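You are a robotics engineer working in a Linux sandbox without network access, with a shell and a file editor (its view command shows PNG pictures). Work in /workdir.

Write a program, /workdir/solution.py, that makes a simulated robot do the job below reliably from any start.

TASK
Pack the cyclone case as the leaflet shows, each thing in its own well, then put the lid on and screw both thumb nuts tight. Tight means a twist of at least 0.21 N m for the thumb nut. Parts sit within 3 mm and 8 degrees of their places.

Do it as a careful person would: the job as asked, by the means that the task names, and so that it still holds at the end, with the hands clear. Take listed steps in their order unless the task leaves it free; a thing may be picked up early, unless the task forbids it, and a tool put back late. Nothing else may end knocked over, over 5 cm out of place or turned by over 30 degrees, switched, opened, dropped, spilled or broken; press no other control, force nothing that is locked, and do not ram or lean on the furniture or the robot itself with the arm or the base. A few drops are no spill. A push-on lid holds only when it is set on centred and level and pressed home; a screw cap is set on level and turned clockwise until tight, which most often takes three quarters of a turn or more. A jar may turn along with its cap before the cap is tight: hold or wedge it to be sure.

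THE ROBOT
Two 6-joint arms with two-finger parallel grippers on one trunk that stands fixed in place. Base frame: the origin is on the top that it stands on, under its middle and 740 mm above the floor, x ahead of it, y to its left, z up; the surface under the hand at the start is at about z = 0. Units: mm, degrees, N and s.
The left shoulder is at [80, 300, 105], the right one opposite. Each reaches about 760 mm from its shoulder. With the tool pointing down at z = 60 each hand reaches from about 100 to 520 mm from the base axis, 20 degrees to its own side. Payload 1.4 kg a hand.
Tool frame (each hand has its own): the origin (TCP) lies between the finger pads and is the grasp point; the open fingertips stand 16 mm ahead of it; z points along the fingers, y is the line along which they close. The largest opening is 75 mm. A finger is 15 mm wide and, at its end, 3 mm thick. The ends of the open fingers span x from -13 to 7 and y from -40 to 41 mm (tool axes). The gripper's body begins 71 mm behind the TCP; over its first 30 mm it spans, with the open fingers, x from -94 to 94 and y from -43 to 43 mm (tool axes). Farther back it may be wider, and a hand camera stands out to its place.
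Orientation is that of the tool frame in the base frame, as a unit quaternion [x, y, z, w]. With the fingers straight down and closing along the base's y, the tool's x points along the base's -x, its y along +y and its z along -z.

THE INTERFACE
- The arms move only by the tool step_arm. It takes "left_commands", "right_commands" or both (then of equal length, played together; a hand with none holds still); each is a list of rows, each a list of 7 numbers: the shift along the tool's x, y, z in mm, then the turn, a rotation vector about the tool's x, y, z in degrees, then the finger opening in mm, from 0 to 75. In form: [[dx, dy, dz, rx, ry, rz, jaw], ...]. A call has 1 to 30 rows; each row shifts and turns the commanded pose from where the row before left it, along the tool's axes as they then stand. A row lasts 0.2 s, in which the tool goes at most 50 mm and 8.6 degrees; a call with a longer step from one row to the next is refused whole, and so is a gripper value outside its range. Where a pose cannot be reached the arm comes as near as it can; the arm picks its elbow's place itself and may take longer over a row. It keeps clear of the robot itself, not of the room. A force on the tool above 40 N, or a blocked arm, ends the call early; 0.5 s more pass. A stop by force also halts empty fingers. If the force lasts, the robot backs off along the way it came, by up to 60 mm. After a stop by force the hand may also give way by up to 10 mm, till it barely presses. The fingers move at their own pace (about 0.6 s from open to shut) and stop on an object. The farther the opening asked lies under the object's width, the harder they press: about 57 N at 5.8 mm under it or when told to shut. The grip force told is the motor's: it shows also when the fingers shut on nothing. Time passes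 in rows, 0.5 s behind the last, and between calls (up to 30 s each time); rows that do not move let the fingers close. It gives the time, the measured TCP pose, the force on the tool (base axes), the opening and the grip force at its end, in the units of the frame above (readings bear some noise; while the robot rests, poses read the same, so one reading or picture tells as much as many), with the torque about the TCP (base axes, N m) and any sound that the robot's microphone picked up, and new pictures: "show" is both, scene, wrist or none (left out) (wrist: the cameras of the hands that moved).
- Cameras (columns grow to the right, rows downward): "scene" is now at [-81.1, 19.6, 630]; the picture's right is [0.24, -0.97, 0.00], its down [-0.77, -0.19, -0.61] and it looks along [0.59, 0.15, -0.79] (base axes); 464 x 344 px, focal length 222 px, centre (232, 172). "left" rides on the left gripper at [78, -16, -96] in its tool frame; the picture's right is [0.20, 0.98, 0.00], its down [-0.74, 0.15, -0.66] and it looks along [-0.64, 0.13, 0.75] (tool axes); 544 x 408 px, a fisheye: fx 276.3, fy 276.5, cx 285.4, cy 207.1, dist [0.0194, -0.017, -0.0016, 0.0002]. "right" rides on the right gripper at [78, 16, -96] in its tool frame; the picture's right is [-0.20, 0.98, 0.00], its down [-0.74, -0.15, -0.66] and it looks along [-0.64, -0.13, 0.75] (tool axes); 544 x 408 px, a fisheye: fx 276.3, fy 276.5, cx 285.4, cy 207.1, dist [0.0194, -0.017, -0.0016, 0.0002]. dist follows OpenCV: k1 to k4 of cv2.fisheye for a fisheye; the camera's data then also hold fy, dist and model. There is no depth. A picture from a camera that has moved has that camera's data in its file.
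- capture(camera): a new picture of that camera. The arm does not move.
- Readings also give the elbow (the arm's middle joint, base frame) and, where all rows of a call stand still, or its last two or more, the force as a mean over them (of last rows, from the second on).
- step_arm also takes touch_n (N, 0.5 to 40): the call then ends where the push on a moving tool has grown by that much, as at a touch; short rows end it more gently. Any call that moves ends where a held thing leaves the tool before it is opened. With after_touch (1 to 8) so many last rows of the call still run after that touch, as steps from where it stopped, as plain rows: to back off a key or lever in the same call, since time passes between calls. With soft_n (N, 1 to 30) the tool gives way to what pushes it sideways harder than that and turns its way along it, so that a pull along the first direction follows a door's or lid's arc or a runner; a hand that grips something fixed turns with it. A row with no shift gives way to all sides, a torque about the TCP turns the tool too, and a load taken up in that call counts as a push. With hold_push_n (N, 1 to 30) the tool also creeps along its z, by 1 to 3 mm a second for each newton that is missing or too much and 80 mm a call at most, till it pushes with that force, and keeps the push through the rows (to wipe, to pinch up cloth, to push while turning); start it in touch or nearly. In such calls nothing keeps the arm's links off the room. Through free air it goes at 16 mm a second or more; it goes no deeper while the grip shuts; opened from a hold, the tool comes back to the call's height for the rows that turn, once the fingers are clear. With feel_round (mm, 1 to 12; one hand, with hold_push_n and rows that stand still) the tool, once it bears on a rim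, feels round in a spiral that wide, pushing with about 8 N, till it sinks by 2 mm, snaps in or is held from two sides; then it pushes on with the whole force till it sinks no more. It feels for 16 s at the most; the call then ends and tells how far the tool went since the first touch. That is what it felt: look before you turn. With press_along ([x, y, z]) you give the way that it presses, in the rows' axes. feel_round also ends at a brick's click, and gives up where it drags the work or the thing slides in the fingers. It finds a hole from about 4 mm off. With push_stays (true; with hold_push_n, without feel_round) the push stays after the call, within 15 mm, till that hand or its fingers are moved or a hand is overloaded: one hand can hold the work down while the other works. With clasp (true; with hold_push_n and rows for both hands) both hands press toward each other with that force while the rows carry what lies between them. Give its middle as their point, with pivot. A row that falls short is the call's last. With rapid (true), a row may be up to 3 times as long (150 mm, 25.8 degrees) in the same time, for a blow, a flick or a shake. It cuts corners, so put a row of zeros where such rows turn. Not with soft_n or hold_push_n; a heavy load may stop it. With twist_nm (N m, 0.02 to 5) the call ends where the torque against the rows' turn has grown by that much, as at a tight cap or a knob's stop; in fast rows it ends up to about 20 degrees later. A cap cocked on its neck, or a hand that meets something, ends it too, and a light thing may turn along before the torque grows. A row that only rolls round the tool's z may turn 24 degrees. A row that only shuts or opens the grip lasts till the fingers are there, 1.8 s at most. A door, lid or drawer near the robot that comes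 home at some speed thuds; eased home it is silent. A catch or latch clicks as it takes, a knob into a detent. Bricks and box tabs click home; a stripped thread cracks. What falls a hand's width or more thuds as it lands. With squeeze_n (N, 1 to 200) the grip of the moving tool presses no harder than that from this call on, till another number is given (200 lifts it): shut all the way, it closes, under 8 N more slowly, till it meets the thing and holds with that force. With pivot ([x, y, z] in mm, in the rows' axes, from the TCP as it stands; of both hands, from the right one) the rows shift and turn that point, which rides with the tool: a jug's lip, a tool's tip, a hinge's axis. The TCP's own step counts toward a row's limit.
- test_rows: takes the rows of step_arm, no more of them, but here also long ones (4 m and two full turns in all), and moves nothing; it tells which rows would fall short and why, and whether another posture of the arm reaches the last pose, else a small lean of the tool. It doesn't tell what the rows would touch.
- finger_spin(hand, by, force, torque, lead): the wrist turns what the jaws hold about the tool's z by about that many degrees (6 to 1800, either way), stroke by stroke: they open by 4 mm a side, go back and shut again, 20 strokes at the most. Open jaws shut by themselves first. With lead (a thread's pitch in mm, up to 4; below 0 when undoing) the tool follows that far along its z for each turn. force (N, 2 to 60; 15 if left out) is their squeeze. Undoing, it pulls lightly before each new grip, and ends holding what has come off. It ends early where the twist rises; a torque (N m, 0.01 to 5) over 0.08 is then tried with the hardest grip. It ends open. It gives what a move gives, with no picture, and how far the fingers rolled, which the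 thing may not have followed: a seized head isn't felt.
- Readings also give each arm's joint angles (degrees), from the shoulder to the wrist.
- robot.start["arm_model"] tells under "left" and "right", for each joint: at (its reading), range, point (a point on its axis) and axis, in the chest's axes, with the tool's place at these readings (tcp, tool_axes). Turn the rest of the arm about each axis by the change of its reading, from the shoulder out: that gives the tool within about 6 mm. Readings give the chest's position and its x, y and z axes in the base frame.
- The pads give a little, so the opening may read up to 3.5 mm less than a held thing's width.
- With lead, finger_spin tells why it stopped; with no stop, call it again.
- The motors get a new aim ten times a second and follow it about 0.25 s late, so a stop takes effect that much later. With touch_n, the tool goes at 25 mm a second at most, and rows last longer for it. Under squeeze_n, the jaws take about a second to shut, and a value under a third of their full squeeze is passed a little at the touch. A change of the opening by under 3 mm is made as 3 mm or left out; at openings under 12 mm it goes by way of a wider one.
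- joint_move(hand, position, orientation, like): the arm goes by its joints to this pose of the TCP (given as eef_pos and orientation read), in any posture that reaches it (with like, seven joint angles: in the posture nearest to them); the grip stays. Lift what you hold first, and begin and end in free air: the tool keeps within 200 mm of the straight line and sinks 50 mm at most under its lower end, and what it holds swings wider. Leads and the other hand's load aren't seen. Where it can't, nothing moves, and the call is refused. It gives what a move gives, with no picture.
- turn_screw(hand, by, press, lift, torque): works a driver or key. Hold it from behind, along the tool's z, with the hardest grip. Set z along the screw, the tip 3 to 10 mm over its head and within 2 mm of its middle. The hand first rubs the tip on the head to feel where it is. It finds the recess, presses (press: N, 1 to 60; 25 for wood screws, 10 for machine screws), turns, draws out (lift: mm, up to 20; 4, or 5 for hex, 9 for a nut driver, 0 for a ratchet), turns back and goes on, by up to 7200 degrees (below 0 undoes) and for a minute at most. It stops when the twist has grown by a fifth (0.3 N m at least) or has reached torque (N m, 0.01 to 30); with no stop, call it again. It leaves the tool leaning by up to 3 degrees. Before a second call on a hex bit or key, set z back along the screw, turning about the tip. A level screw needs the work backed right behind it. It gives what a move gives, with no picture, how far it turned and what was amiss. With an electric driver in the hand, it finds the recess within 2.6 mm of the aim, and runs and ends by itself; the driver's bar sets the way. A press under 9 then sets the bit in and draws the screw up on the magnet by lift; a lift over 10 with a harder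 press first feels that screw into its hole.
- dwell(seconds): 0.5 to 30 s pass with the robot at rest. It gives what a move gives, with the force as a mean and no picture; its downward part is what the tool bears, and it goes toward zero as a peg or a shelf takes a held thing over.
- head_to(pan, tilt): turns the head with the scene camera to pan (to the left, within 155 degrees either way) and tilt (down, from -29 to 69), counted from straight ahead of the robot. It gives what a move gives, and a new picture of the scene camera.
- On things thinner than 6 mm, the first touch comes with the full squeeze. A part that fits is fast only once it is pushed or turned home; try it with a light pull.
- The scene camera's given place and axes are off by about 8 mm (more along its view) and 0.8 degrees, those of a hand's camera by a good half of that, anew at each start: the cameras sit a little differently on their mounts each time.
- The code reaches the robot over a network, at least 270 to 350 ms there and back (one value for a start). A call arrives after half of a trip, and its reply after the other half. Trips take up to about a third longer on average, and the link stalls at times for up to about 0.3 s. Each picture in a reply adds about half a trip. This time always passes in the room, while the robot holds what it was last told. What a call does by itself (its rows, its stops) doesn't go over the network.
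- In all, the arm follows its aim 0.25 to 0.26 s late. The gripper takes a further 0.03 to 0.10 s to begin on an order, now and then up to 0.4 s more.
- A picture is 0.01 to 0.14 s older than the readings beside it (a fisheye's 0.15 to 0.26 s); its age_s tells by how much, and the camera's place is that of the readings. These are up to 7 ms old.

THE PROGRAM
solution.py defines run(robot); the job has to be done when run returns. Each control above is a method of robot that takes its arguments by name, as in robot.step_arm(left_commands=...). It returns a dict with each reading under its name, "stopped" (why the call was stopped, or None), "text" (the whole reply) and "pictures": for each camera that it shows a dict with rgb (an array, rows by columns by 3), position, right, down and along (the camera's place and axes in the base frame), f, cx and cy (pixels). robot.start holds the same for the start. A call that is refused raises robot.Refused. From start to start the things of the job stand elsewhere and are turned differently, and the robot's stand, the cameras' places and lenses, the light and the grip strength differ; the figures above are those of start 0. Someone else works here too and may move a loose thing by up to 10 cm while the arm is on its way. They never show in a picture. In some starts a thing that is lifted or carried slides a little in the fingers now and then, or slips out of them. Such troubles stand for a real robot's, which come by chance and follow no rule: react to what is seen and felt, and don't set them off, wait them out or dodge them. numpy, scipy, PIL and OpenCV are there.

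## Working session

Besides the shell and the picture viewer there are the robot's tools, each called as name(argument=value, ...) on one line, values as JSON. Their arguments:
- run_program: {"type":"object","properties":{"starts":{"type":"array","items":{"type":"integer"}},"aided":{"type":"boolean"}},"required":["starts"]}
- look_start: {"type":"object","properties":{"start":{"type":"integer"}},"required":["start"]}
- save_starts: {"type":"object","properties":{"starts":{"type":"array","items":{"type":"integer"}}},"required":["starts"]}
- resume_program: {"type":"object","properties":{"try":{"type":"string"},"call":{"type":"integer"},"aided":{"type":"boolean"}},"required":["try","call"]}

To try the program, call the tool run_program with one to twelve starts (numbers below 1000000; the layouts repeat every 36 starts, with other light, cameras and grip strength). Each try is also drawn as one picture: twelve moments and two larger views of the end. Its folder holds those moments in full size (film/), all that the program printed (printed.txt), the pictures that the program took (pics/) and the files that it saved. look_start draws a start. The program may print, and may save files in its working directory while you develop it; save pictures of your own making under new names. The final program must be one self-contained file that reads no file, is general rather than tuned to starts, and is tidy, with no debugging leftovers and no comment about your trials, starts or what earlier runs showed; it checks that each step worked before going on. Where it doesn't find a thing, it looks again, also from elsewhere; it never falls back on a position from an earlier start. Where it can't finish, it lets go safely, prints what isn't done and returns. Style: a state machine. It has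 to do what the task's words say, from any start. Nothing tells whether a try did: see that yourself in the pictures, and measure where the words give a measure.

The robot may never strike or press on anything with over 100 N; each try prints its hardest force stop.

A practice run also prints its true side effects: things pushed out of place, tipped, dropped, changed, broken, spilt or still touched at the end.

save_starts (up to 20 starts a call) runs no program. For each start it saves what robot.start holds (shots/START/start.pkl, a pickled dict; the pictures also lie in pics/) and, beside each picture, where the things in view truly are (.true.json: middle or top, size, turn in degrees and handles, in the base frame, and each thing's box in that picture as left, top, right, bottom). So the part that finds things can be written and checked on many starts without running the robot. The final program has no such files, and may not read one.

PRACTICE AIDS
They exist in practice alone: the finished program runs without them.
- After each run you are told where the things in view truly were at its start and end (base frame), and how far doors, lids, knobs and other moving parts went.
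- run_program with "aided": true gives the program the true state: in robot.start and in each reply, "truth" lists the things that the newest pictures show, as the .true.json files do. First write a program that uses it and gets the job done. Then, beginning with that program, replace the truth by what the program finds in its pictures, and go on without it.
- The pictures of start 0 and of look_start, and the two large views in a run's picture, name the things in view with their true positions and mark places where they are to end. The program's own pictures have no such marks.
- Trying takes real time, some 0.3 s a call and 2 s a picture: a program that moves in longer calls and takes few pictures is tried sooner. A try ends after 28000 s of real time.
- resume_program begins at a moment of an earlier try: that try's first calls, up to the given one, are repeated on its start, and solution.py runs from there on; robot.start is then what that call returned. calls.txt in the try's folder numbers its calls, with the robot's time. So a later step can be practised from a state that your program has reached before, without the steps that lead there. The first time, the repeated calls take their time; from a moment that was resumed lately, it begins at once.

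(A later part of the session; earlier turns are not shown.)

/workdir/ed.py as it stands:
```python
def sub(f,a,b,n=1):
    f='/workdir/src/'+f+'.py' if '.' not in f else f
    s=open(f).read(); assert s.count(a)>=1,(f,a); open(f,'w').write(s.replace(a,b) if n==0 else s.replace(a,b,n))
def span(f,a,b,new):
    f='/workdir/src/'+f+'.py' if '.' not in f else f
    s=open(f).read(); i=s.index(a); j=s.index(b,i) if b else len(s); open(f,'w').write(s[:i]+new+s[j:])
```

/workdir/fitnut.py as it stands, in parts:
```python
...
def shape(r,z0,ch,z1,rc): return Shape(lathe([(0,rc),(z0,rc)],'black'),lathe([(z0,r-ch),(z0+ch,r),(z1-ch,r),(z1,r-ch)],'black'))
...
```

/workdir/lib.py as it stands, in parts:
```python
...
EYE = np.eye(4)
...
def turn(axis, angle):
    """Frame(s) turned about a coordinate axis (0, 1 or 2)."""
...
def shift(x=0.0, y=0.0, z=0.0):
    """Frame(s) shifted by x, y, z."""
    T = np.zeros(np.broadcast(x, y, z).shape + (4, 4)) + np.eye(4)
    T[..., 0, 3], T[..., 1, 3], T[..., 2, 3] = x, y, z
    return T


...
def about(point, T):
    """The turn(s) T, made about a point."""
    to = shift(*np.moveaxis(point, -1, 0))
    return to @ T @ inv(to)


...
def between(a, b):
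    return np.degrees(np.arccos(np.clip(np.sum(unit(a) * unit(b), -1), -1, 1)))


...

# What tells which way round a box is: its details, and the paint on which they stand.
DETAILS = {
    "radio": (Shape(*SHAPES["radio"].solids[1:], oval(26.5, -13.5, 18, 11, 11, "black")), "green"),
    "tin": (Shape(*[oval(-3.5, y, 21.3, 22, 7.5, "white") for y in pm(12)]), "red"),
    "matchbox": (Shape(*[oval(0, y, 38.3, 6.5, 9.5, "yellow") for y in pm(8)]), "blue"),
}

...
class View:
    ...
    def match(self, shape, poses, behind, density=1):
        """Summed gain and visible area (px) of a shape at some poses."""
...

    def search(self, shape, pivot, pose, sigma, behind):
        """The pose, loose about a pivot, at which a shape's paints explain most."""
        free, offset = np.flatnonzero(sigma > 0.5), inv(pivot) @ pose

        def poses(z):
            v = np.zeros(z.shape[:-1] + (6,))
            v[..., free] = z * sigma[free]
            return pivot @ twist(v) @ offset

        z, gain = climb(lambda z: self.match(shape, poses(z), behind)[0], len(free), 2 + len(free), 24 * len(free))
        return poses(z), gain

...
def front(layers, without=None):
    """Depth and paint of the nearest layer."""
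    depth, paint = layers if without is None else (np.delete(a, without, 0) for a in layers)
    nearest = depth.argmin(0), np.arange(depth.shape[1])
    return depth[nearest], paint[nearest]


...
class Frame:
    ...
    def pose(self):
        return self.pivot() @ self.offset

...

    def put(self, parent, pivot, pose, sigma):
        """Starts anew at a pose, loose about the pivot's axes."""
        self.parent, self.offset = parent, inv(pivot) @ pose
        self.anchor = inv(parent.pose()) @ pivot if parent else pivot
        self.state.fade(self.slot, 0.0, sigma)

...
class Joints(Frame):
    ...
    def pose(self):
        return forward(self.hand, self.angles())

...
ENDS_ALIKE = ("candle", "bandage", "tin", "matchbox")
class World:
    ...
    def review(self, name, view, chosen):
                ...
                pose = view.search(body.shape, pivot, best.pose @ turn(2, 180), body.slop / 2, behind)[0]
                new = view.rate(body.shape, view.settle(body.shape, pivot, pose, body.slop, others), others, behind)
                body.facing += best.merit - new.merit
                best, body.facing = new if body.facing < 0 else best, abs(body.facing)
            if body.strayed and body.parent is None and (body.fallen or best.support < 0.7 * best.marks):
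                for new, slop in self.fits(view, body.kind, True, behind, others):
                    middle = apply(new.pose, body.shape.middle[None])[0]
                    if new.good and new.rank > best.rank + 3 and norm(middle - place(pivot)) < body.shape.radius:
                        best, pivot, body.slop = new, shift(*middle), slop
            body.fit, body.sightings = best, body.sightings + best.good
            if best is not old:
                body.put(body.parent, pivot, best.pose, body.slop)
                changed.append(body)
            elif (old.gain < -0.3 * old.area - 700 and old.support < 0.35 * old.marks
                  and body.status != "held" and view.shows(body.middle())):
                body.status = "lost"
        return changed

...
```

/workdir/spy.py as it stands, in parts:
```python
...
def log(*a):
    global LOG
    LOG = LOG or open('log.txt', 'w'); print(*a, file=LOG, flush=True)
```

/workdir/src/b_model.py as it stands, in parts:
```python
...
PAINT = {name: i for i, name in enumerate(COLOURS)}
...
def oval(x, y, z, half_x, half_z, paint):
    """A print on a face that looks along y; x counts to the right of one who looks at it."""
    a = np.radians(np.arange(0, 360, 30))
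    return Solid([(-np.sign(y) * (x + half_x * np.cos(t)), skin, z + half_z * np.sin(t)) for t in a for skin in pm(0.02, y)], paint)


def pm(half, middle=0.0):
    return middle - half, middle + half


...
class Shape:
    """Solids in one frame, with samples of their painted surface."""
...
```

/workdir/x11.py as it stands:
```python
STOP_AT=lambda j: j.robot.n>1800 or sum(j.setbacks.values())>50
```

```bash
cd /workdir; cat src/d_plan.py; cat tfall.py; grep -n "def about" -A6 src/a_geom.py; grep -n "def turn" -A12 src/a_geom.py
```

```text
# ---------------------------------------------------------------- planning

# A station is a way for a hand to be at a thing: the thing's pose, the tool's pose in the thing's frame, the thing's
# width there, the opening of the fingers, how far the hand can rise straight, and the shift to its standoff.
Station = namedtuple("Station", "cost hand pose hold width opening rise lift")
# A plan is a pick and where it leads: to a seat or, without one, to a pose on the table.
# For a nut on its stud it has a stroke instead: the clockwise angles from the pick between which the hand turns.
Plan = namedtuple("Plan", "cost body pick seat goal stroke", defaults=[None])
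Holds = namedtuple("Holds", "pose width pitch")
# Flat or fallen things that lie awkwardly are gripped askew, and the shutting fingers turn or tip them by these angles.
MISFITS = [(0, 0), *((skew, 0) for skew in (-15, 15, -30, 30, -42, 42)), *((0, tip) for tip in (-20, 20, -32, 32)),
           *((skew, tip) for skew in pm(25) for tip in pm(25))]

# Where a standoff may lie instead of straight above: so far toward the arm's foot, and so much lower.
STANDOFFS = [(0, 0), (20, 0), (40, 10), (70, 20), (-30, 0), (-60, 10)]


def holds_of(kind, fallen=False):
    """The ways to hold a kind, with more of them for one that has fallen over; a positive pitch lowers the camera."""
    shape, period = SHAPES[kind], KINDS[kind].period
    size, middle = shape.high - shape.low, shift(*shape.middle)
    grips = [(shift(x, 0, z) @ turn(2, flip), width, (*range(-70, 0, 10), *range(0, 55, 5), 54, 57, 60, 62, 64, 66, 69))
             for x, z, width in KINDS[kind].holds for flip in range(0, period or 1, 180)]
    if fallen:
        grips += [(middle @ shift(z=z), size[1], [*range(-135, -74, 15), *range(75, 136, 15)])
                  for z in ((-17, 0) if size[2] > 50 else (2,))]
    if fallen and period:
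        end = turn(1, 90) @ turn(2, 90) if size[0] > size[2] else turn(2, 90)
        grips += [(middle @ end @ turn(0, side) @ shift(z=size.max() / 2 - 14) @ turn(2, flip), np.median(size), range(-120, 121, 15))
                  for side in (0, 180) for flip in (0, 180)]
    elif fallen:
        grips += [(middle @ turn(0, side), size[2], [0]) for side in pm(90)]
    return Holds(*map(np.array, zip(*[(grip @ turn(1, 180 - pitch) @ shift(z=-PAD), width, pitch)
                                      for grip, width, pitches in grips for pitch in pitches])))


def seat_pose(world, seat):
    return world.case.pose() @ shift(seat.x, seat.y, seat.z)


def reachable(world, hand, tools):
    """Joint angles for tool poses, and how far they stay from the limits."""
    q = inverse(hand, tools)
    return q, slack(q, *world.joints[hand].limits())


def leaning(world, hand, tools):
    """The same, but the tool leans outward where the wrist can't bend far enough."""
    limit = world.joints[hand].limits()[1][3] - 3
    for _ in range(4):
        q = np.nan_to_num(inverse(hand, tools))
        lean = turn(2, q[..., 0]) @ turn(1, -0.7 * np.clip(q[..., 3] - limit, 0, 15)) @ turn(2, -q[..., 0])
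        tools = about(place(tools), lean) @ tools
    return reachable(world, hand, tools)


def stations(world, hand, body, pose, holds, seat=None, picking=False, without=()):
    """For each hold on a body at a pose: the best station of a hand, or None."""
    spins = np.arange(0, 360, KINDS[body.kind].period or 10)
    lying = picking and pose[2, 2] < 0.9
    misfits = np.array(MISFITS[:7 if lying or picking and body.kind == "lid" else 1 if body.round or not picking else None])
    misfit, spin, hold = (a.ravel() for a in np.meshgrid(np.arange(len(misfits)), spins, np.arange(len(holds.pose))))
    poses, pads, (skew, tip) = pose @ turn(2, spin), place(holds.pose[hold] @ shift(z=PAD)), misfits[misfit].T
    level = abs((poses @ holds.pose[hold])[:, 2, 1]) < 0.15
    hold, poses, pads, skew, tip = (a[level] for a in (hold, poses, pads, skew, tip))
    halfway, poses = (about(place(poses @ shift(*pads.T)), turn(2, share * skew)) @ poses @ about(pads, turn(0, share * tip))
                      for share in (0.5, 1))
    tools = shift(z=2.0 * lying) @ poses @ holds.pose[hold]
    q, spare = reachable(world, hand, tools)
    i = np.flatnonzero((spare > 1.5) & (tools[:, 2, 2] < -0.3))

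    needed = seat.mouth - seat.z + 10 if seat else 12
    up = max(95 - body.shape.lowest(pose), needed + 60 * (body.kind == "lid" and seat is not None), needed + 20)
    back = unit((BASE[hand] - place(pose)) * (1, 1, 0))
    rises = np.array([r for r in (70, 45, 30) if up > r > needed] + [needed])
    lifts = np.array([back * b + Z * (up - less) for b, less in STANDOFFS[:2 if seat else None]])
    risen = reachable(world, hand, shift(z=rises)[:, None] @ tools[i])[1] > 1
    stood = leaning(world, hand, shift(*lifts.T)[:, None] @ tools[i])[1] > 1
    good = stood.any(0) & risen[-1]
    i, rise, lift = i[good], rises[risen.argmax(0)][good], lifts[stood.argmax(0)][good]
    best = [None] * len(holds.pose)
    if not len(i):
        return best
    tools, q, hold, halfway, poses, skew = tools[i], q[i], hold[i], halfway[i], poses[i], np.hypot(skew, 1.2 * tip)[i]

    bare = Room(world, hand, (body, *without))
    room = Room(world, hand, (body, *without), [(body.shape, pose)] * picking)
    openings = np.minimum(holds.width[hold] + skew * 0.8 + np.array([8, 14, 22] if picking else [8])[:, None], 75)
    early = 0 if picking else np.clip(FOAM + 6 - apply(tools, FINGER_TIPS)[..., 2].min(1), 4, 8 if seat else 4)
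    fingers = np.array([room.fingers(shift(z=early) @ tools, opening) for opening in openings])
    clears = np.minimum(fingers, [room.rest(q, opening) for opening in openings])
    opening, clear = openings[np.argmax(clears + fingers / 100, 0), np.arange(len(i))], clears.max(0)
    k = np.flatnonzero((clear > 0) & (np.min([norm(place(tools) - base) for base in BASE.values()], 0) < 300))
    for way in (Z * rise[k, None], lift[k]) if len(k) else ():
        clear[k] = np.minimum(clear[k], room.leave(leaning(world, hand, shift(*way.T) @ tools[k])[0], opening[k]))
    k = np.flatnonzero((clear > 0) & ((skew > 0) | (not picking and not seat)))
    for swept in (halfway, poses) if len(k) else ():
        clear[k] = np.minimum(clear[k], bare.gaps(apply(swept[k], CLOUDS[body.kind]), bare.parts + bare.foot))
    k = np.flatnonzero((clear > 0) & (norm(lift[:, :2]) > 0) & (rise < 70) & (not seat))
    for share in (0.4, 1.0) if len(k) else ():
        way = shift(*(lift[k] * share + Z * rise[k, None] * (1 - share)).T)
        clear[k] = np.min([clear[k], room.fingers(way @ tools[k], opening[k]),
                           np.nan_to_num(room.rest(leaning(world, hand, way @ tools[k])[0], opening[k]), nan=-1),
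                           bare.around(apply(way @ poses[k], CLOUDS[body.kind]))], 0)

    pitch, lean = holds.pitch[hold], between(tools[:, :3, 2], -Z)
    cost = 30 / (np.clip(clear, 0, 12) + 0.5) + np.maximum(0, 8 - spare[i]) / 2 + np.maximum(0, 45 - rise) / 15
    cost += np.maximum(0, -35 - q[:, 2]) / 5 + skew * (0.7 if lying else 0.25) + lean / 15 + abs(pads[i, 0]) / 12
    cost += 12 * sum(norm(q - failure) < 20 for failure in world.failures[hand])
    if seat:
        cost += np.maximum(0, pitch - 30) / 3 + np.maximum(0, pitch - 40) / 1.5 + np.maximum(0, -pitch) / 6
    for k in np.argsort(-cost):
        if clear[k] > 1:
            best[hold[k]] = Station(cost[k], hand, poses[k], inv(poses[k]) @ tools[k], holds.width[hold[k]], opening[k], rise[k], lift[k])
    return best


def either_hand(world, *args, **options):
    """The stations of both hands, and their costs."""
    found = [s for hand in HANDS for s in stations(world, hand, *args, **options)]
    return found, np.array([s.cost if s else np.inf for s in found])


def free_spots(world, body, shun=(), count=7):
    """Roomy places on the table, between the arms' feet and the big things, which are known to stand on it."""
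    known = np.vstack([apply(b.pose(), b.shape.box)[:, :2] for b in world.present("case", "lid", "leaflet") if b.status != "held"]
                      + [BASE[hand][:2] for hand in HANDS])
    spots = np.stack(np.meshgrid(np.arange(80, 600, 20), np.arange(-500, 561, 20), 10), -1).reshape(-1, 3)
    planes = ConvexHull(known).equations
    spots = spots[((spots[:, :2] @ planes[:, :2].T + planes[:, 2]).max(1) < 0) & (apply(inv(world.case.pose()), spots)[:, 1] < 130)]
    room = Room(world, "left", [body])
    gap = np.min([shape.distance(apply(inv(pose), spots)) for shape, pose in room.parts + room.foot], 0) - body.shape.high[1]
    reach = np.array([norm((spots - BASE[hand])[:, :2]) for hand in HANDS])
    merit = np.minimum(gap, 75) - np.maximum(0, reach.max(0) - 440) / 5 - np.maximum(0, 200 - reach.min(0)) / 2
    merit[np.any([gap < 14, *(norm(spots - point) < 150 for point in shun)], 0)] = -np.inf
    chosen = []
    while len(chosen) < count and np.isfinite(merit.max()):
        chosen.append(spots[merit.argmax()] * (1, 1, 0))
        merit[norm(spots - spots[merit.argmax()]) < 70] = -np.inf
    return chosen


def table_poses(body, spot, fallen):
    """The poses in which a body may be put on a spot of the table."""
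    upright, *others = rests(body.kind)
    return [shift(*spot) @ turn(2, yaw) @ rest for rest in [upright] + others * fallen
            for yaw in range(0, KINDS[body.kind].period or 1 if rest is upright else 360, 30)]


def plan_relay(world, body, holds, picks, first, last, shun=()):
    """The first move of the cheapest way to a seat by way of the table; first and last are the holds' costs at its ends."""
    useful = np.flatnonzero(np.isfinite(np.minimum(first, last)).reshape(2, -1).any(0) | body.fallen)
    both, holds = np.r_[useful, useful + len(holds.pose)], Holds(*(column[useful] for column in holds))
    best, poses, costs = Plan(np.inf, body, None, None, None), [], []
    for spot in free_spots(world, body, shun):
        poses += table_poses(body, spot, body.fallen)
        costs += [either_hand(world, body, pose, holds)[1] for pose in poses[len(costs):]]
        middle, onward, upright = np.array(costs), last[both], np.array(poses)[:, 2, 2] > 0.9
        for _ in range(3):
            rest = np.minimum(np.min(middle + onward, 1), np.where(upright, 80, np.inf))[:, None] + np.where(upright, 6, 20)[:, None]
            onward = np.minimum(onward, np.min(middle + rest, 0))
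        total = first[both] + middle + rest
        n, k = np.unravel_index(total.argmin(), total.shape)
        best = Plan(total[n, k], body, picks[both[k]], None, poses[n])
        if best.cost < first.min() + min(last.min(), 80) + (150 if body.fallen else 22):
            break
    return best


def plan_step(world, bodies, seats, doubt):
    """The next move toward filling one of the seats, or None; doubt makes the choice of a grip vary."""
    plans, relays = [Plan(np.inf, None, None, None, None)], []
    for body in bodies:
        holds = holds_of(body.kind, body.fallen)
        picks, first = either_hand(world, body, body.pose(), holds, picking=True)
        first += RANDOM.uniform(0, 5 * doubt[body], len(first)) + 5 * doubt[body]
        for seat in seats if np.isfinite(first.min()) else ():
            if seat.kind == body.kind:
                last = either_hand(world, body, seat_pose(world, seat), holds, seat)[1]
                k = np.argmin(first + last)
                plans.append(Plan(first[k] + last[k], body, picks[k], seat, None))
                relays.append((first.min() + last.min() + 14, body, holds, picks, first, last))
    if relays:
        bound, *relay = min(relays, key=lambda r: r[0])
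        if bound < min(plan.cost for plan in plans):
            plans.append(plan_relay(world, *relay))
    best = min(plans, key=lambda plan: plan.cost)
    return best if np.isfinite(best.cost) else plan_clearing(world, bodies, seats)


def plan_screwing(world, body, seat):
    """The hand and hold that give a nut on its stud the longest stroke, or None."""
    holds, angles, plans = holds_of("nut"), np.arange(-230, 231, 10), []
    holds = Holds(*(column[abs(holds.pitch) <= 30] for column in holds))
    for pick in filter(None, either_hand(world, body, seat_pose(world, seat) @ shift(z=-4), holds, picking=True)[0]):
        tools, room = pick.pose @ turn(2, -angles) @ pick.hold, Room(world, pick.hand, [body])
        q, spare = reachable(world, pick.hand, tools)
        free = (spare > 3) & (np.minimum(room.rest(np.nan_to_num(q), pick.opening), room.fingers(tools, pick.opening)) > 3)
        first = angles[~free & (angles < 0)].max(initial=angles[0]) + 10
        last = min(angles[~free & (angles > 0)].min(initial=angles[-1]) - 10, first + 190)
        if last - first >= 40:
            plans.append(Plan(pick.cost + 3000 / (last - first), body, pick, seat, None, (first, last)))
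    return min(plans, key=lambda plan: plan.cost, default=None)


def plan_clearing(world, bodies, seats):
    """A move that takes away a thing which keeps the hands from a body or a seat, or None."""
    loose = [b for b in world.present() if b.status == "loose" and b.kind not in ("case", "leaflet", "lid")]
    jobs = [(body, body.pose(), {"picking": True}) for body in bodies]
    jobs += [(body, seat_pose(world, seat), {"seat": seat}) for seat in seats for body in bodies if body.kind == seat.kind]
    for body, pose, options in jobs:
        def possible(without):
            return np.isfinite(either_hand(world, body, pose, holds_of(body.kind, body.fallen), without=without, **options)[1].min())

        near = sorted((b for b in loose if b is not body), key=lambda b: norm(b.middle() - place(pose)))[:5]
        if possible([]) or not possible(near):
            continue
        for other in sorted(near, key=lambda b: not possible([b])):
            holds = holds_of(other.kind, other.fallen)
            picks, first = either_hand(world, other, other.pose(), holds, picking=True)
            plan = np.isfinite(first.min()) and plan_relay(world, other, holds, picks, first, np.ones(len(first)), [place(pose)])
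            if plan and np.isfinite(plan.cost):
                return plan
    return None

from dv import *
import sys,collections
def scene(n,rng):
    s=pickle.load(open(f'shots/{n}/start.pkl','rb'));w=World(s);w.floor=0
    th={(t['name'],tuple(t['centre'])):t for c in('scene','left','right') for t in json.load(open(f'shots/{n}/pics/000_{c}.true.json'))['things']}
    lay_truth(w,th.values());C=w.case.pose()
    if not w.present('lid'): w.add('lid',C@shift(-380,-110)@turn(2,rng.uniform(0,360)))
    for x in(250,330): w.add('nut',C@shift(x,175))
    return w
ns=[n for n in os.listdir('shots') if os.path.exists(f'shots/{n}/start.pkl')];ns.sort()
for seed in range(int(sys.argv[1]),int(sys.argv[2])):
    rng=np.random.default_rng(seed);n=rng.choice(ns);w=scene(n,rng);t0=time.time()
    kinds=sys.argv[3].split(',') if len(sys.argv)>3 else [s.kind for s in WELLS if s.kind!='torch']
    B=w.present(rng.choice(kinds))
    if not B: continue
    b=B[rng.integers(len(B))];seat=next(s for s in SEATS if s.kind==b.kind)
    for s in SEATS[:SEATS.index(seat)]:
        o=[x for x in w.present(s.kind) if x.status=='loose']
        if o: o[0].lay(seat_pose(w,s));o[0].status='packed'
    room=Room(w,'left',[b]);R=rests(b.kind)
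    def gap(p): return room.gaps(apply(p,CLOUDS[b.kind])[None],room.parts+room.foot)[0]
    for _ in range(100):
        r=R[rng.integers(1,len(R))];p=shift(*b.middle()[:2])@turn(2,rng.uniform(0,360))@shift(rng.uniform(10,50))@r
        if gap(p)>0: break
    if b.round:
        d=unit(np.cross(p[:3,2],Z))*rng.choice([-1,1])
        for _ in range(int(rng.uniform(0,150))):
            if gap(shift(*d)@p)<0: break
            p=shift(*d)@p
    b.lay(p);out=['%s at %s gap %.0f up %s:'%(b.kind,b.middle().round(),gap(p),p[2,:3].round(1))]
    for tries in range(8):
        p=plan_step(w,[b],[seat],collections.Counter())
        if not p: out.append('FAIL');break
        p.body.lay(seat_pose(w,p.seat) if p.seat else p.goal)
        out.append('%s%s%d/%d%s'%(p.body.kind[:3],p.pick.hand[0].upper(),between((p.pick.pose@p.pick.hold)[:3,2],-Z).round(),p.cost,'' if p.seat else '_' if p.body.fallen else '*'))
        if p.seat: break
    else: out.append('LOOP')
    print(seed,n,'%.0fs'%(time.time()-t0),' '.join(out),flush=True)
52:def about(point, T):
53-    """The turn(s) T, made about a point."""
54-    to = shift(*np.moveaxis(point, -1, 0))
55-    return to @ T @ inv(to)
56-
57-
58-def apply(T, points):
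25:def turn(axis, angle):
26-    """Frame(s) turned about a coordinate axis (0, 1 or 2)."""
27-    a = np.radians(angle)
28-    i, j = (axis + 1) % 3, (axis + 2) % 3
29-    T = np.zeros(np.shape(a) + (4, 4))
30-    T[..., axis, axis] = T[..., 3, 3] = 1
31-    T[..., i, i] = T[..., j, j] = np.cos(a)
32-    T[..., j, i] = np.sin(a)
33-    T[..., i, j] = -np.sin(a)
34-    return T
35-
36-
37-def shift(x=0.0, y=0.0, z=0.0):
```

```bash
cd /workdir; cat src/dev.py src/x11.py src/spy.py build.sh rp.py | cut -c1-220
```

```text
#!/bin/bash
# ./build.sh [extra files...]  -> lib.py always; solution.py = lib + extras when extras are given or "final"
cd /workdir
cat src/[a-e]_*.py > lib.py
if [ "$1" = final ]; then cp lib.py solution.py; elif [ -n "$1" ]; then cat lib.py "$@" > solution.py; fi
"""python rp.py RUN first last [show,...]: feeds the recorded replies first+1..last to the checkpointed world (current code)."""
import os,sys
os.environ['OPENBLAS_NUM_THREADS']='1'
exec(open('/workdir/lib.py').read()+open('/workdir/spy.py').read()+open('/workdir/dev.py').read())
import glob,dv
def log(*a): print(*a)
def recorded(run):
    C=dv.calls(run);files=sorted(glob.glob(run+'/pics/*.png'),key=lambda f:int(os.path.basename(f).split('_')[0]));q={c:[f for f in files if f.endswith(c+'.png')] for c in('left','right','scene')}
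    for n,k,r in C:
        for c,p in r['pictures'].items(): p['file']=q[c].pop(0)
    return C
def with_rgb(r):
    for p in r['pictures'].values(): p['rgb']=cv2.imread(p['file'])[...,::-1]
    return r
class Out(Exception): pass
class Tape(Spy):
    class Refused(Exception): pass
    def __init__(s,run,n,last):
        s.C=recorded(run);s.base=int(open(run+'/base.txt').read()) if os.path.exists(run+'/base.txt') else 0
        s.n=n;s.end=last;s.torques=[];s.twisted=None;s.start=s.last=with_rgb(s.C[n-s.base][2]);s.truth=s.last.get('truth')
    def __getattr__(s,name):
        def call(**k):
            while True:
                s.n+=1
                if s.n>s.end or s.n-s.base>=len(s.C): raise Out
                n,kk,r=s.C[s.n-s.base]
                if 'show' in k and 'show' not in kk: s.job.world.read(r);continue
                if 'show' in kk and 'show' not in k: s.n-=1;r=s.last
                break
            s.last=with_rgb(r);s.truth=r.get('truth');return r
        return call
def replay(run,first,last,show=(),scale=2,hook=None):
    ck=sorted(glob.glob(run+'/ck_%04d_*'%first),key=os.path.getmtime)[0] if first else None
    rb=Tape(run,first,last);job=load(ck,rb) if ck else Dev(rb);rb.job=job;ims=[];globals()['dump']=lambda *a:None
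    plain=World.observe
    def observe(w,name,pic,*a,**k):
        v=plain(w,name,pic,*a,**k)
        if rb.n in show: ims.append(dv.overlay(w,name,v,scale,pic['rgb']))
        if hook: hook(job,rb.n,name,v)
        return v
    World.observe=observe
    try: job.run()
    except Out: pass
    World.observe=plain
    if ims: dv.save('o',dv.mosaic(ims,2 if scale>1 else 4))
    return job
if __name__=='__main__' and len(sys.argv)>3 and sys.argv[0]=='rp.py':
    replay(glob.glob('runs/'+sys.argv[1]+'*')[0],int(sys.argv[2]),int(sys.argv[3]),eval(sys.argv[4]+',') if len(sys.argv)>4 else (),int(sys.argv[5]) if len(sys.argv)>5 else 2)cat: src/dev.py: No such file or directory
cat: src/x11.py: No such file or directory
cat: src/spy.py: No such file or directory
```

```bash
cd /workdir; cat dev.py x11.py | cut -c1-220; grep -n "DROP" *.py | cut -c1-200 | head
```

```text
import sys, types, os, io, json
STOP_AT = RESUME = None; DROP = {}
def _pid(o):
    if isinstance(o, Shape):
        for k, v in SHAPES.items():
            if v is o: return ('shape', k)
        for k, v in enumerate(FINGERS):
            if v is o: return ('finger', k)
    if isinstance(o, Spy): return ('robot', 0)
    if isinstance(o, type) and globals().get(o.__name__) is o and o.__module__ == __name__: return ('class', o.__name__)
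def dump(job, path):
    with open(path, 'wb') as f:
        p = pickle.Pickler(f, 2); p.persistent_id = _pid
        def red(o): return (getattr, (o.__self__, o.__func__.__name__))
        p.dispatch_table = {types.MethodType: red}
        d = dict(job.__dict__); d['state'] = job.state.__name__; p.dump(d)
class OldStation(Station):
    def __new__(c, *a): return Station(*a) if len(a) == 8 else Station(*a[:4], a[4] - 20, *a[4:])
def load(path, robot):
    u = pickle.Unpickler(open(path, 'rb'))
    u.persistent_load = lambda k: {'shape': SHAPES.get, 'finger': lambda i: FINGERS[i], 'robot': lambda _: robot, 'class': lambda n: OldStation if n == 'Station' else globals().get(n)}[k[0]](k[1])
    job = Dev.__new__(Dev); job.__dict__.update(u.load()); job.state = getattr(job, job.state)
    [job.world.__dict__.setdefault(a, {h: [] for h in HANDS}) for a in ('balks', 'failures')]
    for l in job.world.lens.values(): l.__dict__.setdefault('shades', [l.__dict__.get('white')] * 25)
    for b in job.world.bodies: b.__dict__.setdefault('strayed', False)
    return job
def F(v, n=1): return '[' + ' '.join('%.*f' % (n, x) for x in np.ravel(v)) + ']'
class Dev(Job):
    def say(s, *a): log('[%d %.0f]' % (s.robot.n, s.robot.last['t'] if hasattr(s.robot, 'last') else 0), *a)
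    def true(s, b):
        c = [t for t in s.robot.truth or [] if NAME.get(t['name']) == b.kind]
        return min(c, key=lambda t: norm(np.array(t['centre']) - b.middle())) if c else None
    def cmp(s, b):
        c = s.true(s.world.case)
        if c: s.C = tpose(c)
        t = s.true(b); f = b.fit; o = '%s %s ' % (b.kind, b.status) + ('fit %.1f %.0f/%d ' % (f.gain / f.area, f.support, f.marks) if f else 'unseen ')
        if not t or not hasattr(s, 'C'): return o
        e = apply(inv(s.world.case.pose()), b.middle()[None])[0]; tt = apply(inv(s.C), np.array([t['centre']]))[0]
        return o + 'err %s tilt %.0f/%s' % (F(e - tt), between(b.pose()[:3, 2], Z), t['tilt'])
    def look(s, kinds=()):
        t = time.process_time(); before = set(s.world.present()); v = super().look(kinds); now = set(s.world.present())
        s.say('   look', s.cmp(s.plan.body) if s.plan and s.state.__name__ not in ('survey', 'inspect') else '', *['+' + b.kind + F(b.middle(), 0) for b in now - before], *['-' + b.kind for b in before - now])
        return v
    def lower(s, height, *a, **k):
        r = super().lower(height, *a, **k)
        if s.plan.seat: s.say('   lower %.0f foot' % height, F(s.foot()), 'tilt %.1f' % between(s.plan.body.pose()[:3, 2], Z), 'F', F(s.arm.reading('contact_force'), 0))
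        return r
    def plunge(s, high, low, *a, **k):
        arm = s.arm; drive = arm.drive; tip = k.get('tip', EYE); trace = []
        def spy(aims, **o):
            r = drive(aims, **o); trace.append(arm.miss(high, tip)); return r
        arm.drive = spy
        try: super().plunge(high, low, *a, **k)
        finally: del arm.drive
        s.say('   plunge', s.state.__name__, s.plan.body.kind, *[F(t[2:]) for t in trace[:-1]], '->', F(arm.miss(low, tip)[2:]), 'F', F(arm.reading('contact_force'), 0))
    def shut(s, *a):
        super().shut(*a); s.robot.torques = []
    def tighten(s):
        r = super().tighten(); t = s.true(s.plan.body); s.say('   torques', s.robot.torques, t and t['yaw']); return r
    def grip(s):
        s.say('   at', F(s.arm.miss(s.plan.body.pose() @ s.station.hold)[3:]) if not s.plan.body.round else '')
        return super().grip()
    def lift(s):
        b = s.plan.body; how = DROP.pop(b.kind, None)
        if not how: return super().lift()
        arm = s.arm; T = arm.pose(); up = shift(z=25 if b.kind != 'nut' else 30) @ T
        for a in (how, -how):
            tilted = about(place(up), twist(np.r_[b.pose()[:3, abs(a) - 1] * np.sign(a) * 52, 0, 0, 0])) @ up
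            q, spare = reachable(s.world, arm.hand, tilted[None])
            if spare[0] > 1 and Room(s.world, arm.hand).rest(q, 55)[0] > 0: break
        else: DROP[b.kind] = how; return super().lift()
        s.move(up, tilted); s.say('DROP', b.kind); arm.set_jaw(70); arm.straight(shift(z=50) @ arm.pose()); arm.set_jaw(0); raise Setback('dropped on purpose')
    def step(s):
        name = s.state.__name__
        if name not in ('survey', 'grip', 'sink', 'lift', 'screw'): dump(s, 'ck_%04d_%s.pkl' % (s.robot.n, name))
        t = time.process_time(); n = sum(s.setbacks.values())
        try: s.state = s.state()
        except (Setback, s.robot.Refused) as e:
            s.say('SETBACK', name, repr(e)[:200]); s.setbacks[s.plan and s.plan.body] += 1; s.state = s.recover
        p = s.plan; more = ''
        if name == 'choose' and p and s.state == s.approach:
            more = '%s %s cost %.0f lean %.0f open %.0f at %s -> %s' % (p.body.kind, p.pick.hand, p.cost, between((p.pick.pose @ p.pick.hold)[:3, 2], -Z), p.pick.opening, F(p.body.middle(), 0), p.seat[1:3] if p.seat else
        if name == 'survey' and s.state == s.choose: more = ' | '.join(s.cmp(b) for b in s.world.present() if s.true(b) and 0)
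        if name == 'screw': more = '%s %s %s' % (F(p.stroke, 0), s.robot.twisted, s.true(p.body) and [s.true(p.body)[k] for k in ('foot_top_z', 'yaw')])
        if name == 'grip': more = s.arm.reading('width')
        s.say(name, '>', s.state and s.state.__name__, more, 'cpu %.0f' % (time.process_time() - t))
        if STOP_AT and STOP_AT(s): s.state = None
def run(robot):
    rb = Spy(robot)
    try:
        ck = RESUME and robot.start['t'] > 1 and __import__('glob').glob('/workdir/runs/%s*/ck_%04d_%s.pkl' % RESUME)[0]
        if ck:
            job = load(ck, rb); rb.n = int(os.path.basename(ck)[3:7]); open('base.txt', 'w').write(str(rb.n))
        else: job = Dev(rb)
        job.run()
        print('packed', len(job.packed), 'tight', dict(job.turned).values(), 'setbacks', sum(job.setbacks.values()), 'calls', rb.n)
    except Exception: log(traceback.format_exc()); print(traceback.format_exc()[-600:])
STOP_AT=lambda j: j.robot.n>1800 or sum(j.setbacks.values())>50
dev.py:2:STOP_AT = RESUME = None; DROP = {}
dev.py:64:        b = s.plan.body; how = DROP.pop(b.kind, None)
dev.py:71:        else: DROP[b.kind] = how; return super().lift()
dev.py:72:        s.move(up, tilted); s.say('DROP', b.kind); arm.set_jaw(70); arm.straight(shift(z=50) @ arm.pose()); arm.set_jaw(0); raise Setback('dropped on purpose')
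solution.py:2291:STOP_AT = RESUME = None; DROP = {}
solution.py:2353:        b = s.plan.body; how = DROP.pop(b.kind, None)
solution.py:2360:        else: DROP[b.kind] = how; return super().lift()
solution.py:2361:        s.move(up, tilted); s.say('DROP', b.kind); arm.set_jaw(70); arm.straight(shift(z=50) @ arm.pose()); arm.set_jaw(0); raise Setback('dropped on purpose')
x10.py:3:DROP.update({11:{'radio':1,'candle':2},13:{'battery':2,'matchbox':1},15:{'tin':1,'tube':2},17:{'bandage':2,'nut':2},19:{'flask':2,'matchbox':2}}.get(_n,{}))
x8.py:2:DROP.update({'radio':1})
```

```bash
cd /workdir; grep -h "slipped out" runs/0{25,29,31,32,35,36,37}_start*/log.txt | sed 's/.*the \([a-z]*\) has.*/\1/' | sort | uniq -c; cat src/b_colours.py | cut -c1-170
```

```text
# ---------------------------------------------------------------- colours
# A colour is log(rgb / rgb of the table + 0.08).  Each paint has a mean, the lower triangle of the
# root of its covariance, and a share of stray pixels such as print and glints.

TABLE_RGB = (110, 125, 115)
COLOURS = {
    "table": ((-0.20, -0.24, -0.25), (0.333, 0.360, 0.056, 0.374, 0.058, 0.034), 1.00),
    "foam": ((-0.72, -0.84, -0.76), (0.303, 0.305, 0.040, 0.314, 0.038, 0.040), 0.10),
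    "well": ((-1.62, -1.91, -1.94), (0.408, 0.276, 0.280, 0.228, 0.401, 0.078), 0.06),
    "orange": ((0.03, -0.78, -1.44), (0.377, 0.343, 0.084, 0.251, 0.251, 0.125), 0.04),
    "steel": ((-0.40, -0.58, -0.58), (0.384, 0.384, 0.092, 0.382, 0.112, 0.056), 0.03),
    "black": ((-1.17, -1.33, -1.30), (0.241, 0.233, 0.084, 0.249, 0.090, 0.049), 0.15),
    "yellow": ((0.06, -0.29, -1.52), (0.439, 0.429, 0.052, 0.305, 0.088, 0.160), 0.03),
    "navy": ((-1.62, -1.63, -1.39), (0.451, 0.441, 0.101, 0.468, 0.191, 0.122), 0.04),
    "white": ((0.16, 0.01, 0.01), (0.370, 0.374, 0.048, 0.378, 0.050, 0.041), 0.03),
    "wax": ((0.15, -0.03, -0.09), (0.382, 0.393, 0.043, 0.404, 0.042, 0.034), 0.03),
    "green": ((-1.06, -0.61, -0.88), (0.342, 0.342, 0.116, 0.358, 0.087, 0.041), 0.03),
    "gold": ((-0.22, -0.54, -0.98), (0.338, 0.349, 0.083, 0.370, 0.115, 0.059), 0.03),
    "red": ((-0.12, -0.86, -0.92), (0.312, 0.392, 0.388, 0.406, 0.438, 0.065), 0.03),
    "teal": ((-1.18, -0.32, -0.25), (0.273, 0.266, 0.157, 0.274, 0.167, 0.032), 0.03),
    "brown": ((-0.66, -1.18, -1.40), (0.338, 0.316, 0.105, 0.309, 0.206, 0.082), 0.03),
    "pink": ((0.14, -0.19, -0.25), (0.262, 0.261, 0.037, 0.266, 0.036, 0.034), 0.03),
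    "blue": ((-0.88, -0.56, -0.02), (0.222, 0.221, 0.072, 0.228, 0.096, 0.042), 0.30),
    "finger": ((-0.83, -0.97, -0.95), (0.278, 0.285, 0.054, 0.307, 0.057, 0.043), 0.04),
    "print": ((0.30, 0.14, 0.15), (0.327, 0.336, 0.038, 0.348, 0.036, 0.033), 0.60),
}
```

```bash
cd /workdir; grep -h "SETBACK" runs/0{25,29,31,32,35,36,37}_start*/log.txt | sed 's/.*SETBACK //; s/[0-9.]\+/N/g' | cut -c1-110 | sort | uniq -c | sort -rn | head -30; python - <<'E'
import glob,re,collections
c=collections.Counter()
for f in glob.glob('runs/03[1-7]_start*/log.txt'):
    last=None
    for l in open(f):
        m=re.search(r'choose > approach (\w+)',l)
        if m: last=m.group(1)
        if 'SETBACK' in l and ('left the' in l or 'slipped' in l or 'leaves' in l): c[last]+=1
print(c)
E
```

```text
     22 lift Setback('stopped in row N (left hand): the held thing left the tool; the commanded pose is now the measur
     20 approach Setback("the nut doesn't show clearly")
     17 fit Setback("the radio doesn't go into its seat")
     17 approach Setback('out of reach')
     15 approach Setback("the bandage doesn't show clearly")
     13 choose Setback('no clear way')
     12 carry Setback('out of reach')
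      8 fit Setback("the matchbox doesn't go into its seat")
      8 approach Setback("the hand didn't get to the flask")
      7 survey Setback('no clear way')
      7 lift Setback('dropped on purpose')
      6 lift Setback('stopped in row N (right hand): the held thing left the tool; the commanded pose is now the measu
      6 approach Setback("the flask doesn't show clearly")
      5 fit Setback("the candle doesn't go into its seat")
      5 fit Setback("the battery doesn't go into its seat")
      4 approach Setback("the matchbox doesn't show clearly")
      3 sink Setback("the candle doesn't go down")
      3 grip Setback('the fingers shut to N mm on the nut')
      3 fit Setback("the torch doesn't go into its seat")
      3 approach Setback("the battery doesn't show clearly")
      2 sink Setback("the radio doesn't go down")
      2 release Setback("the torch doesn't sit in its seat")
      2 release Setback("the radio doesn't sit in its seat")
      2 fit Setback("the tin doesn't go into its seat")
      2 fit Setback("the nut doesn't go into its seat")
      2 carry Setback('stopped in row N (right hand): the held thing left the tool; the commanded pose is now the meas
      2 approach Setback("the hand didn't get to the tube")
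      1 set_down Setback('stopped in row N (left hand): the held thing left the tool; the commanded pose is now the me
      1 set_down Setback('out of reach')
      1 release Setback('out of reach')
Counter({'battery': 8, 'radio': 6, 'tin': 5, 'torch': 3, 'flask': 2, 'lid': 2, 'candle': 1})
```

```bash
cd /workdir; cat > e13a.py <<'E'
from ed import *
sub('b_zkit','''    "matchbox": (Shape(*[oval(0, y, 38.3, 6.5, 9.5, "yellow") for y in pm(8)]), "blue"),
''','')
sub('b_zkit','''# What tells which way round a box is: its details, and the paint on which they stand.
''','''# A box's outline is the same after these turns; its details, on their ground's paint, tell which way round it is.
FLIPS = np.array([EYE, *(turn(axis, 180) for axis in range(3))])
''')
sub('c_vision','''                        best, pivot, body.slop = new, shift(*middle), slop
            body.fit,''','''                        best, pivot, body.slop = new._replace(pose=body.same_way(new.pose)), shift(*middle), slop
            if body.strayed and body.parent is None and body.kind in DETAILS and best is old and best.fair:
                flip = view.way_round(body, front(layers), layers[0].argmin(0) == k)
                if flip:
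                    best, body.facing = best._replace(pose=body.flips(best.pose)[flip]), 0.0
            body.fit,''')
sub('c_vision','''    def put(self, parent, pivot, pose, sigma):
        """A torch looks''','''    def flips(self, pose):
        return pose @ about(self.shape.middle, FLIPS)

    def same_way(self, pose):
        """The pose with the same outline that is about the way round the body is known to be."""
        if self.kind not in (*DETAILS, *ENDS_ALIKE):
            return pose
        return next((flip for flip in self.flips(pose)
                     if between(flip[:3, :3].T, self.pose()[:3, :3].T)[2 * self.round:].max() < 45), pose)

    def put(self, parent, pivot, pose, sigma):
        """A torch looks''')
sub('c_vision','''    def search(self, shape, pivot, pose, sigma, behind):''','''    def way_round(self, body, shown, own):
        """The flip of a box at which its details show clearly better than as it stands, or 0; own marks its cells."""
        details, ground = DETAILS[body.kind]
        gain, area = self.match(details, body.flips(body.pose()), (shown[0], np.where(own, PAINT[ground], shown[1])), 3)
        flip = gain.argmax()
        return flip if gain[flip] > max(max(gain[0], 0) + 300, area[flip]) else 0

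    def search(self, shape, pivot, pose, sigma, behind):''')
E
PYTHONPATH=. python e13a.py; ./build.sh; sed -i 's/print(n,c,.%.1fs.%(time.time()-t),\*\[.%s %s tilt %.0f s%d |.%(job.cmp(b),F(b.middle(),0),between(b.pose()\[:3,2\],Z),b.sightings)/print(n,c,"%.1fs"%(time.time()-t),*["%s %s z%s y%s s%d |"%(job.cmp(b),F(b.middle(),0),F(b.pose()[:3,2]),F(b.pose()[:3,1]),b.sightings)/' pas.py; tail -4 pas.py; ls runs/037_start78/ck_02[12]* runs/037_start147/ck_02[12]*; sed -n '/\[21[0-9] /,/\[33[0-9] /p' runs/037_start78/log.txt | cut -c1-150 | head -70
```

```text
        v=w.observe(c,p,missing,[k for k in missing if k in lost]);rb.truth=r.get('truth')
        print(n,c,"%.1fs"%(time.time()-t),*["%s %s z%s y%s s%d |"%(job.cmp(b),F(b.middle(),0),F(b.pose()[:3,2]),F(b.pose()[:3,1]),b.sightings) for b in w.present(kind) if b.status!='packed'])
        if n in show: ims.append(dv.overlay(w,c,v,2 if len(show)<5 else 1,p['rgb']))
if ims: dv.save('o',dv.mosaic(ims,2 if len(show)<5 else 3))
runs/037_start147/ck_0219_recover.pkl
runs/037_start147/ck_0222_choose.pkl
runs/037_start147/ck_0224_approach.pkl
runs/037_start147/ck_0224_choose.pkl
runs/037_start78/ck_0213_release.pkl
runs/037_start78/ck_0216_approach.pkl
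runs/037_start78/ck_0216_choose.pkl
runs/037_start78/ck_0224_recover.pkl
runs/037_start78/ck_0227_choose.pkl
runs/037_start78/ck_0229_approach.pkl
runs/037_start78/ck_0229_choose.pkl
[5 13]    look  +battery[217 148 29] +tin[598 232 30] +candle[346 280 28] +bandage[330 -67 26]
[10 29]    look  +torch[194 78 14] +battery[151 -147 29] +candle[421 338 28] +radio[136 71 32] +battery[137 -15 29]
[10 29] calibrate > survey  cpu 4
[13 41]    look  +tin[221 -67 30]
[13 41] survey > survey  cpu 1
[16 51]    look  +nut[273 -99 11]
[16 51] survey > survey  cpu 1
[18 56]    look  +battery[435 -45 29] +nut[233 -203 11]
[18 56] survey > survey  cpu 1
[20 60]    look 
[20 60] survey > survey  cpu 0
[22 65]    look  +candle[589 109 28] +matchbox[510 30 27]
[22 65] survey > survey  cpu 1
[24 69]    look  +tube[730 182 33]
[24 69] survey > survey  cpu 1
[27 80]    look  +lid[540 474 42]
[27 80] survey > survey  cpu 1
[29 84]    look 
[29 84] survey > survey  cpu 1
[31 89]    look  +flask[746 242 32]
[31 89] survey > survey  cpu 0
[34 100]    look 
[34 100] survey > survey  cpu 0
[34 100] survey > choose  cpu 0
[34 100] choose > approach battery left cost 5 lean 0 open 55 at [216 150 29] -> (20, 71) cpu 6
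[36 112]    look battery loose fit 1.7 70/91 err [0.2 0.8 -1.5] tilt 0/0
[38 115]    look battery loose fit 2.5 85/100 err [0.0 0.5 -1.5] tilt 0/0
[39 117] approach > choose  cpu 1
[39 117] choose > approach battery left cost 5 lean 0 open 55 at [250 194 30] -> (20, 71) cpu 6
[41 128]    look battery loose fit 1.8 65/88 err [0.0 0.4 -1.5] tilt 0/0
[43 131]    look battery loose fit 1.5 75/95 err [0.1 0.3 -1.6] tilt 0/0
[45 136]    plunge approach battery [0.2 0.3 -0.8 0.3] -> [0.1 -0.8 0.2 -0.2] F [-1 -0 2]
[45 136] approach > grip  cpu 1
[45 136]    at 
[46 138] grip > lift 32.0 cpu 0
[48 141]    look battery held fit 2.1 77/92 err [-0.5 -0.1 0.3] tilt 1/0
[48 141] lift > carry  cpu 0
[50 147]    look battery held fit 1.6 66/87 err [0.6 0.7 0.2] tilt 11/11
[50 147] carry > fit  cpu 0
[51 149]    lower 49 foot [-1.3 -1.7 49.9] tilt 0.4 F [-4 3 -2]
[52 150]    look battery held fit 2.0 69/92 err [0.7 0.9 -0.5] tilt 0/0
[56 159]    plunge fit battery [-2.5 1.2 -0.9 3.2] [-2.6 -1.0 0.2 -1.6] [-2.3 0.1 -0.4 2.0] -> [-0.4 -0.4 0.5 -12.1] F [1 -0 5]
[57 160]    lower 49 foot [0.3 -1.3 50.6] tilt 0.4 F [-8 4 -5]
[58 162]    look battery held fit 1.8 69/92 err [0.7 1.0 0.1] tilt 0/0
[61 168]    plunge fit battery [-1.9 1.0 -0.1 2.1] [-1.7 -0.1 -0.1 -0.6] -> [0.4 -0.4 0.4 -12.2] F [4 -2 9]
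[62 170]    lower 49 foot [1.7 -2.4 47.8] tilt 0.2 F [-4 2 -2]
[63 171]    look battery held fit 1.6 64/92 err [1.0 -0.0 0.0] tilt 0/1
[67 180]    plunge fit battery [-0.7 -0.5 -0.6 -1.4] [-0.7 1.2 0.8 5.1] [-0.6 0.7 0.6 1.5] -> [1.3 -0.0 0.3 0.4] F [-1 2 0]
[67 180] fit > sink  cpu 2
[68 181]    lower 13 foot [-0.0 0.5 13.5] tilt 0.1 F [8 -5 3]
[68 181] sink > release  cpu 0
[71 185]    look battery loose fit 3.1 57/72 err [0.1 0.2 -1.4] tilt 1/0
[71 185] release > choose  cpu 0
[71 185] choose > approach battery left cost 6 lean 0 open 55 at [136 -13 29] -> (-24, 71) cpu 5
[73 194]    look battery loose fit 2.1 71/89 err [0.9 0.3 -1.5] tilt 0/0
[75 197]    look battery loose fit 2.1 71/92 err [0.9 0.2 -1.5] tilt 0/0
[77 202]    plunge approach battery [-0.1 -0.6 -0.5 -0.2] -> [0.5 -0.4 0.2 1.1] F [-0 -2 2]
[77 202] approach > grip  cpu 1
[77 202]    at 
[78 204] grip > lift 32.0 cpu 0
[80 206]    look battery held fit 1.7 80/92 err [1.7 -0.2 1.4] tilt 1/0
[80 206] lift > carry  cpu 0
[82 211]    look battery held fit 1.9 72/92 err [0.9 0.9 0.9] tilt 10/10
[82 211] carry > fit  cpu 0
[83 213]    lower 49 foot [0.0 -0.2 51.7] tilt 0.3 F [-9 5 -5]
[84 214]    look battery held fit 2.0 74/97 err [1.0 1.1 0.2] tilt 1/1
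[88 223]    plunge fit battery [-2.0 0.4 -0.7 0.2] [-1.8 0.6 -0.7 3.4] [-2.1 -1.1 0.0 -2.0] -> [-0.1 -0.2 -0.5 0.5] F [1 0 0]
[88 223] fit > sink  cpu 0
[89 224]    lower 13 foot [0.5 0.5 14.0] tilt 0.1 F [5 -2 2]
[89 224] sink > release  cpu 0
```

```bash
cd /workdir; awk '{n=substr($1,2)+0} n>=222 && n<=335' runs/037_start78/log.txt | grep -v "plunge\|lower\| at \[.*\]$" | cut -c1-150 | head -50; echo; (LOSE=1 python pas.py 037_start78 224 262 radio 2>&1 | cut -c1-170 | head -30)
```

```text
[222 507] approach > grip  cpu 1
[223 509] grip > lift 27.5 cpu 0
[224 511] SETBACK lift Setback('stopped in row 4 (left hand): the held thing left the tool; the commanded pose is now the measured one')
[224 511] lift > recover  cpu 0
[227 515]    look radio loose fit 2.0 27/57 err [-0.0 3.3 -12.3] tilt 90/64 +radio[143 78 14]
[227 515] recover > choose  cpu 1
[227 515] choose > survey  cpu 0
[229 520]    look 
[229 520] survey > survey  cpu 1
[229 520] survey > choose  cpu 0
[229 520] choose > approach radio left cost 103 lean 15 open 75 at [141 79 14] -> table[112 16 14] cpu 4
[231 530]    look radio loose fit 2.9 34/79 err [0.6 9.6 -12.3] tilt 90/64
[231 530] approach > choose  cpu 1
[231 530] choose > approach radio left cost 109 lean 30 open 72 at [147 73 13] -> table[112 16 14] cpu 4
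[233 537]    look radio loose fit 2.9 26/78 err [0.4 9.7 -12.3] tilt 90/64
[235 542]    look radio loose fit 0.4 9/107 err [0.4 9.6 -12.3] tilt 90/64
[235 542] SETBACK approach Setback("the radio doesn't show clearly")
[235 542] approach > recover  cpu 2
[239 548]    look radio loose fit 2.9 27/77 err [0.4 9.6 -12.3] tilt 90/64
[241 554]    look radio loose fit 1.6 44/84 err [0.6 1.6 -12.2] tilt 90/64
[241 554] recover > choose  cpu 3
[241 554] choose > approach radio left cost 111 lean 15 open 75 at [142 78 14] -> table[112 16 14] cpu 4
[243 564]    look radio loose fit 2.3 24/77 err [0.5 1.8 -12.2] tilt 90/64
[245 568]    look radio loose fit 1.8 16/89 err [0.5 1.9 -12.2] tilt 90/64
[247 574] approach > grip  cpu 3
[248 575] grip > lift 66.8 cpu 0
[250 578]    look radio held fit 1.2 9/102 err [0.1 2.0 -12.5] tilt 90/64
[250 578] lift > carry  cpu 1
[252 583]    look radio held fit 0.0 8/113 err [3.1 0.4 -13.0] tilt 90/64
[252 583] carry > set_down  cpu 0
[254 587] set_down > release  cpu 0
[257 592]    look radio loose fit 2.5 57/77 err [1.1 1.3 -0.3] tilt 90/90
[257 592] release > choose  cpu 1
[257 592] choose > approach torch left cost 11 lean 0 open 33 at [196 81 15] -> (56, 21) cpu 2
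[259 599]    look torch loose fit 2.7 60/67 err [0.8 -0.1 -0.2] tilt 0/0
[261 603]    look torch loose fit 2.8 78/91 err [0.8 -0.0 -0.2] tilt 0/0
[263 608] approach > grip  cpu 2
[264 610] grip > lift 23.8 cpu 0
[266 613]    look torch held fit 2.6 43/77 err [0.6 0.6 0.0] tilt 1/1
[266 613] lift > carry  cpu 1
[268 619]    look torch held fit 2.8 47/69 err [0.7 -0.1 -0.5] tilt 0/1
[268 619] carry > fit  cpu 1
[270 623]    look torch held fit 3.2 55/78 err [0.6 0.4 0.1] tilt 0/1
[273 630] fit > sink  cpu 1
[274 631] sink > release  cpu 0
[277 635]    look torch loose fit 3.0 48/54 err [0.2 0.3 0.4] tilt 1/0
[277 635] release > choose  cpu 1
[277 635] choose > approach radio left cost 83 lean 45 open 75 at [137 4 14] -> table[156 12 48] cpu 2
[279 642]    look radio loose fit 2.2 48/73 err [1.1 2.6 -0.4] tilt 90/90
[281 645]    look radio loose fit 2.2 52/79 err [1.1 2.1 -0.3] tilt 90/90

227 left 1.5s radio loose fit 2.6 47/109 err [1.0 3.2 -12.2] tilt 90/64 [143 77 14] z[0.7 0.7 0.0] y[0.0 0.0 -1.0] s1 |
229 left 1.6s radio loose fit 1.7 61/96 err [0.9 0.9 -12.2] tilt 90/64 [141 79 14] z[0.7 0.7 0.0] y[0.0 0.0 -1.0] s2 |
231 left 1.4s radio loose fit 2.8 33/78 err [0.6 9.6 -12.2] tilt 90/64 [147 73 14] z[0.7 0.7 0.0] y[0.0 0.0 -1.0] s3 |
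233 left 2.1s radio loose fit 2.9 26/78 err [0.4 9.6 -12.2] tilt 90/64 [147 73 14] z[0.7 0.7 0.0] y[0.0 0.0 -1.0] s3 |
235 left 1.9s radio loose fit 0.4 9/107 err [0.4 9.6 -12.2] tilt 90/64 [147 73 14] z[0.7 0.7 0.0] y[0.0 0.0 -1.0] s3 |
239 left 2.0s radio loose fit 2.9 28/76 err [0.4 9.7 -12.2] tilt 90/64 [148 73 14] z[0.7 0.7 0.0] y[0.0 0.0 -1.0] s3 |
241 left 1.5s radio loose fit 1.6 43/84 err [0.5 1.6 -12.1] tilt 90/64 [142 79 14] z[0.7 0.7 0.0] y[0.0 0.0 -1.0] s4 |
243 left 1.6s radio loose fit 2.3 25/76 err [0.4 1.7 -12.1] tilt 90/64 [142 79 14] z[0.7 0.7 0.0] y[-0.0 0.0 -1.0] s4 |
245 left 1.9s radio loose fit 1.8 16/86 err [0.4 1.8 -12.1] tilt 90/64 [142 78 14] z[0.7 0.7 0.0] y[-0.0 0.0 -1.0] s4 |
250 left 2.5s
252 left 2.1s radio loose fit 3.3 20/42 err [91.7 22.2 -104.3] tilt 90/64 [91 -78 14] z[-0.8 -0.5 -0.0] y[-0.0 -0.0 1.0] s1 |
257 left 2.0s
259 left 1.5s radio loose fit 2.5 70/110 err [0.5 1.1 -0.3] tilt 90/90 [137 4 14] z[0.9 -0.5 -0.0] y[-0.0 -0.0 -1.0] s1 |
261 left 1.6s radio loose fit 2.5 77/110 err [0.8 1.2 -0.3] tilt 90/90 [137 4 13] z[0.9 -0.5 -0.0] y[-0.0 0.0 -1.0] s2 |
```

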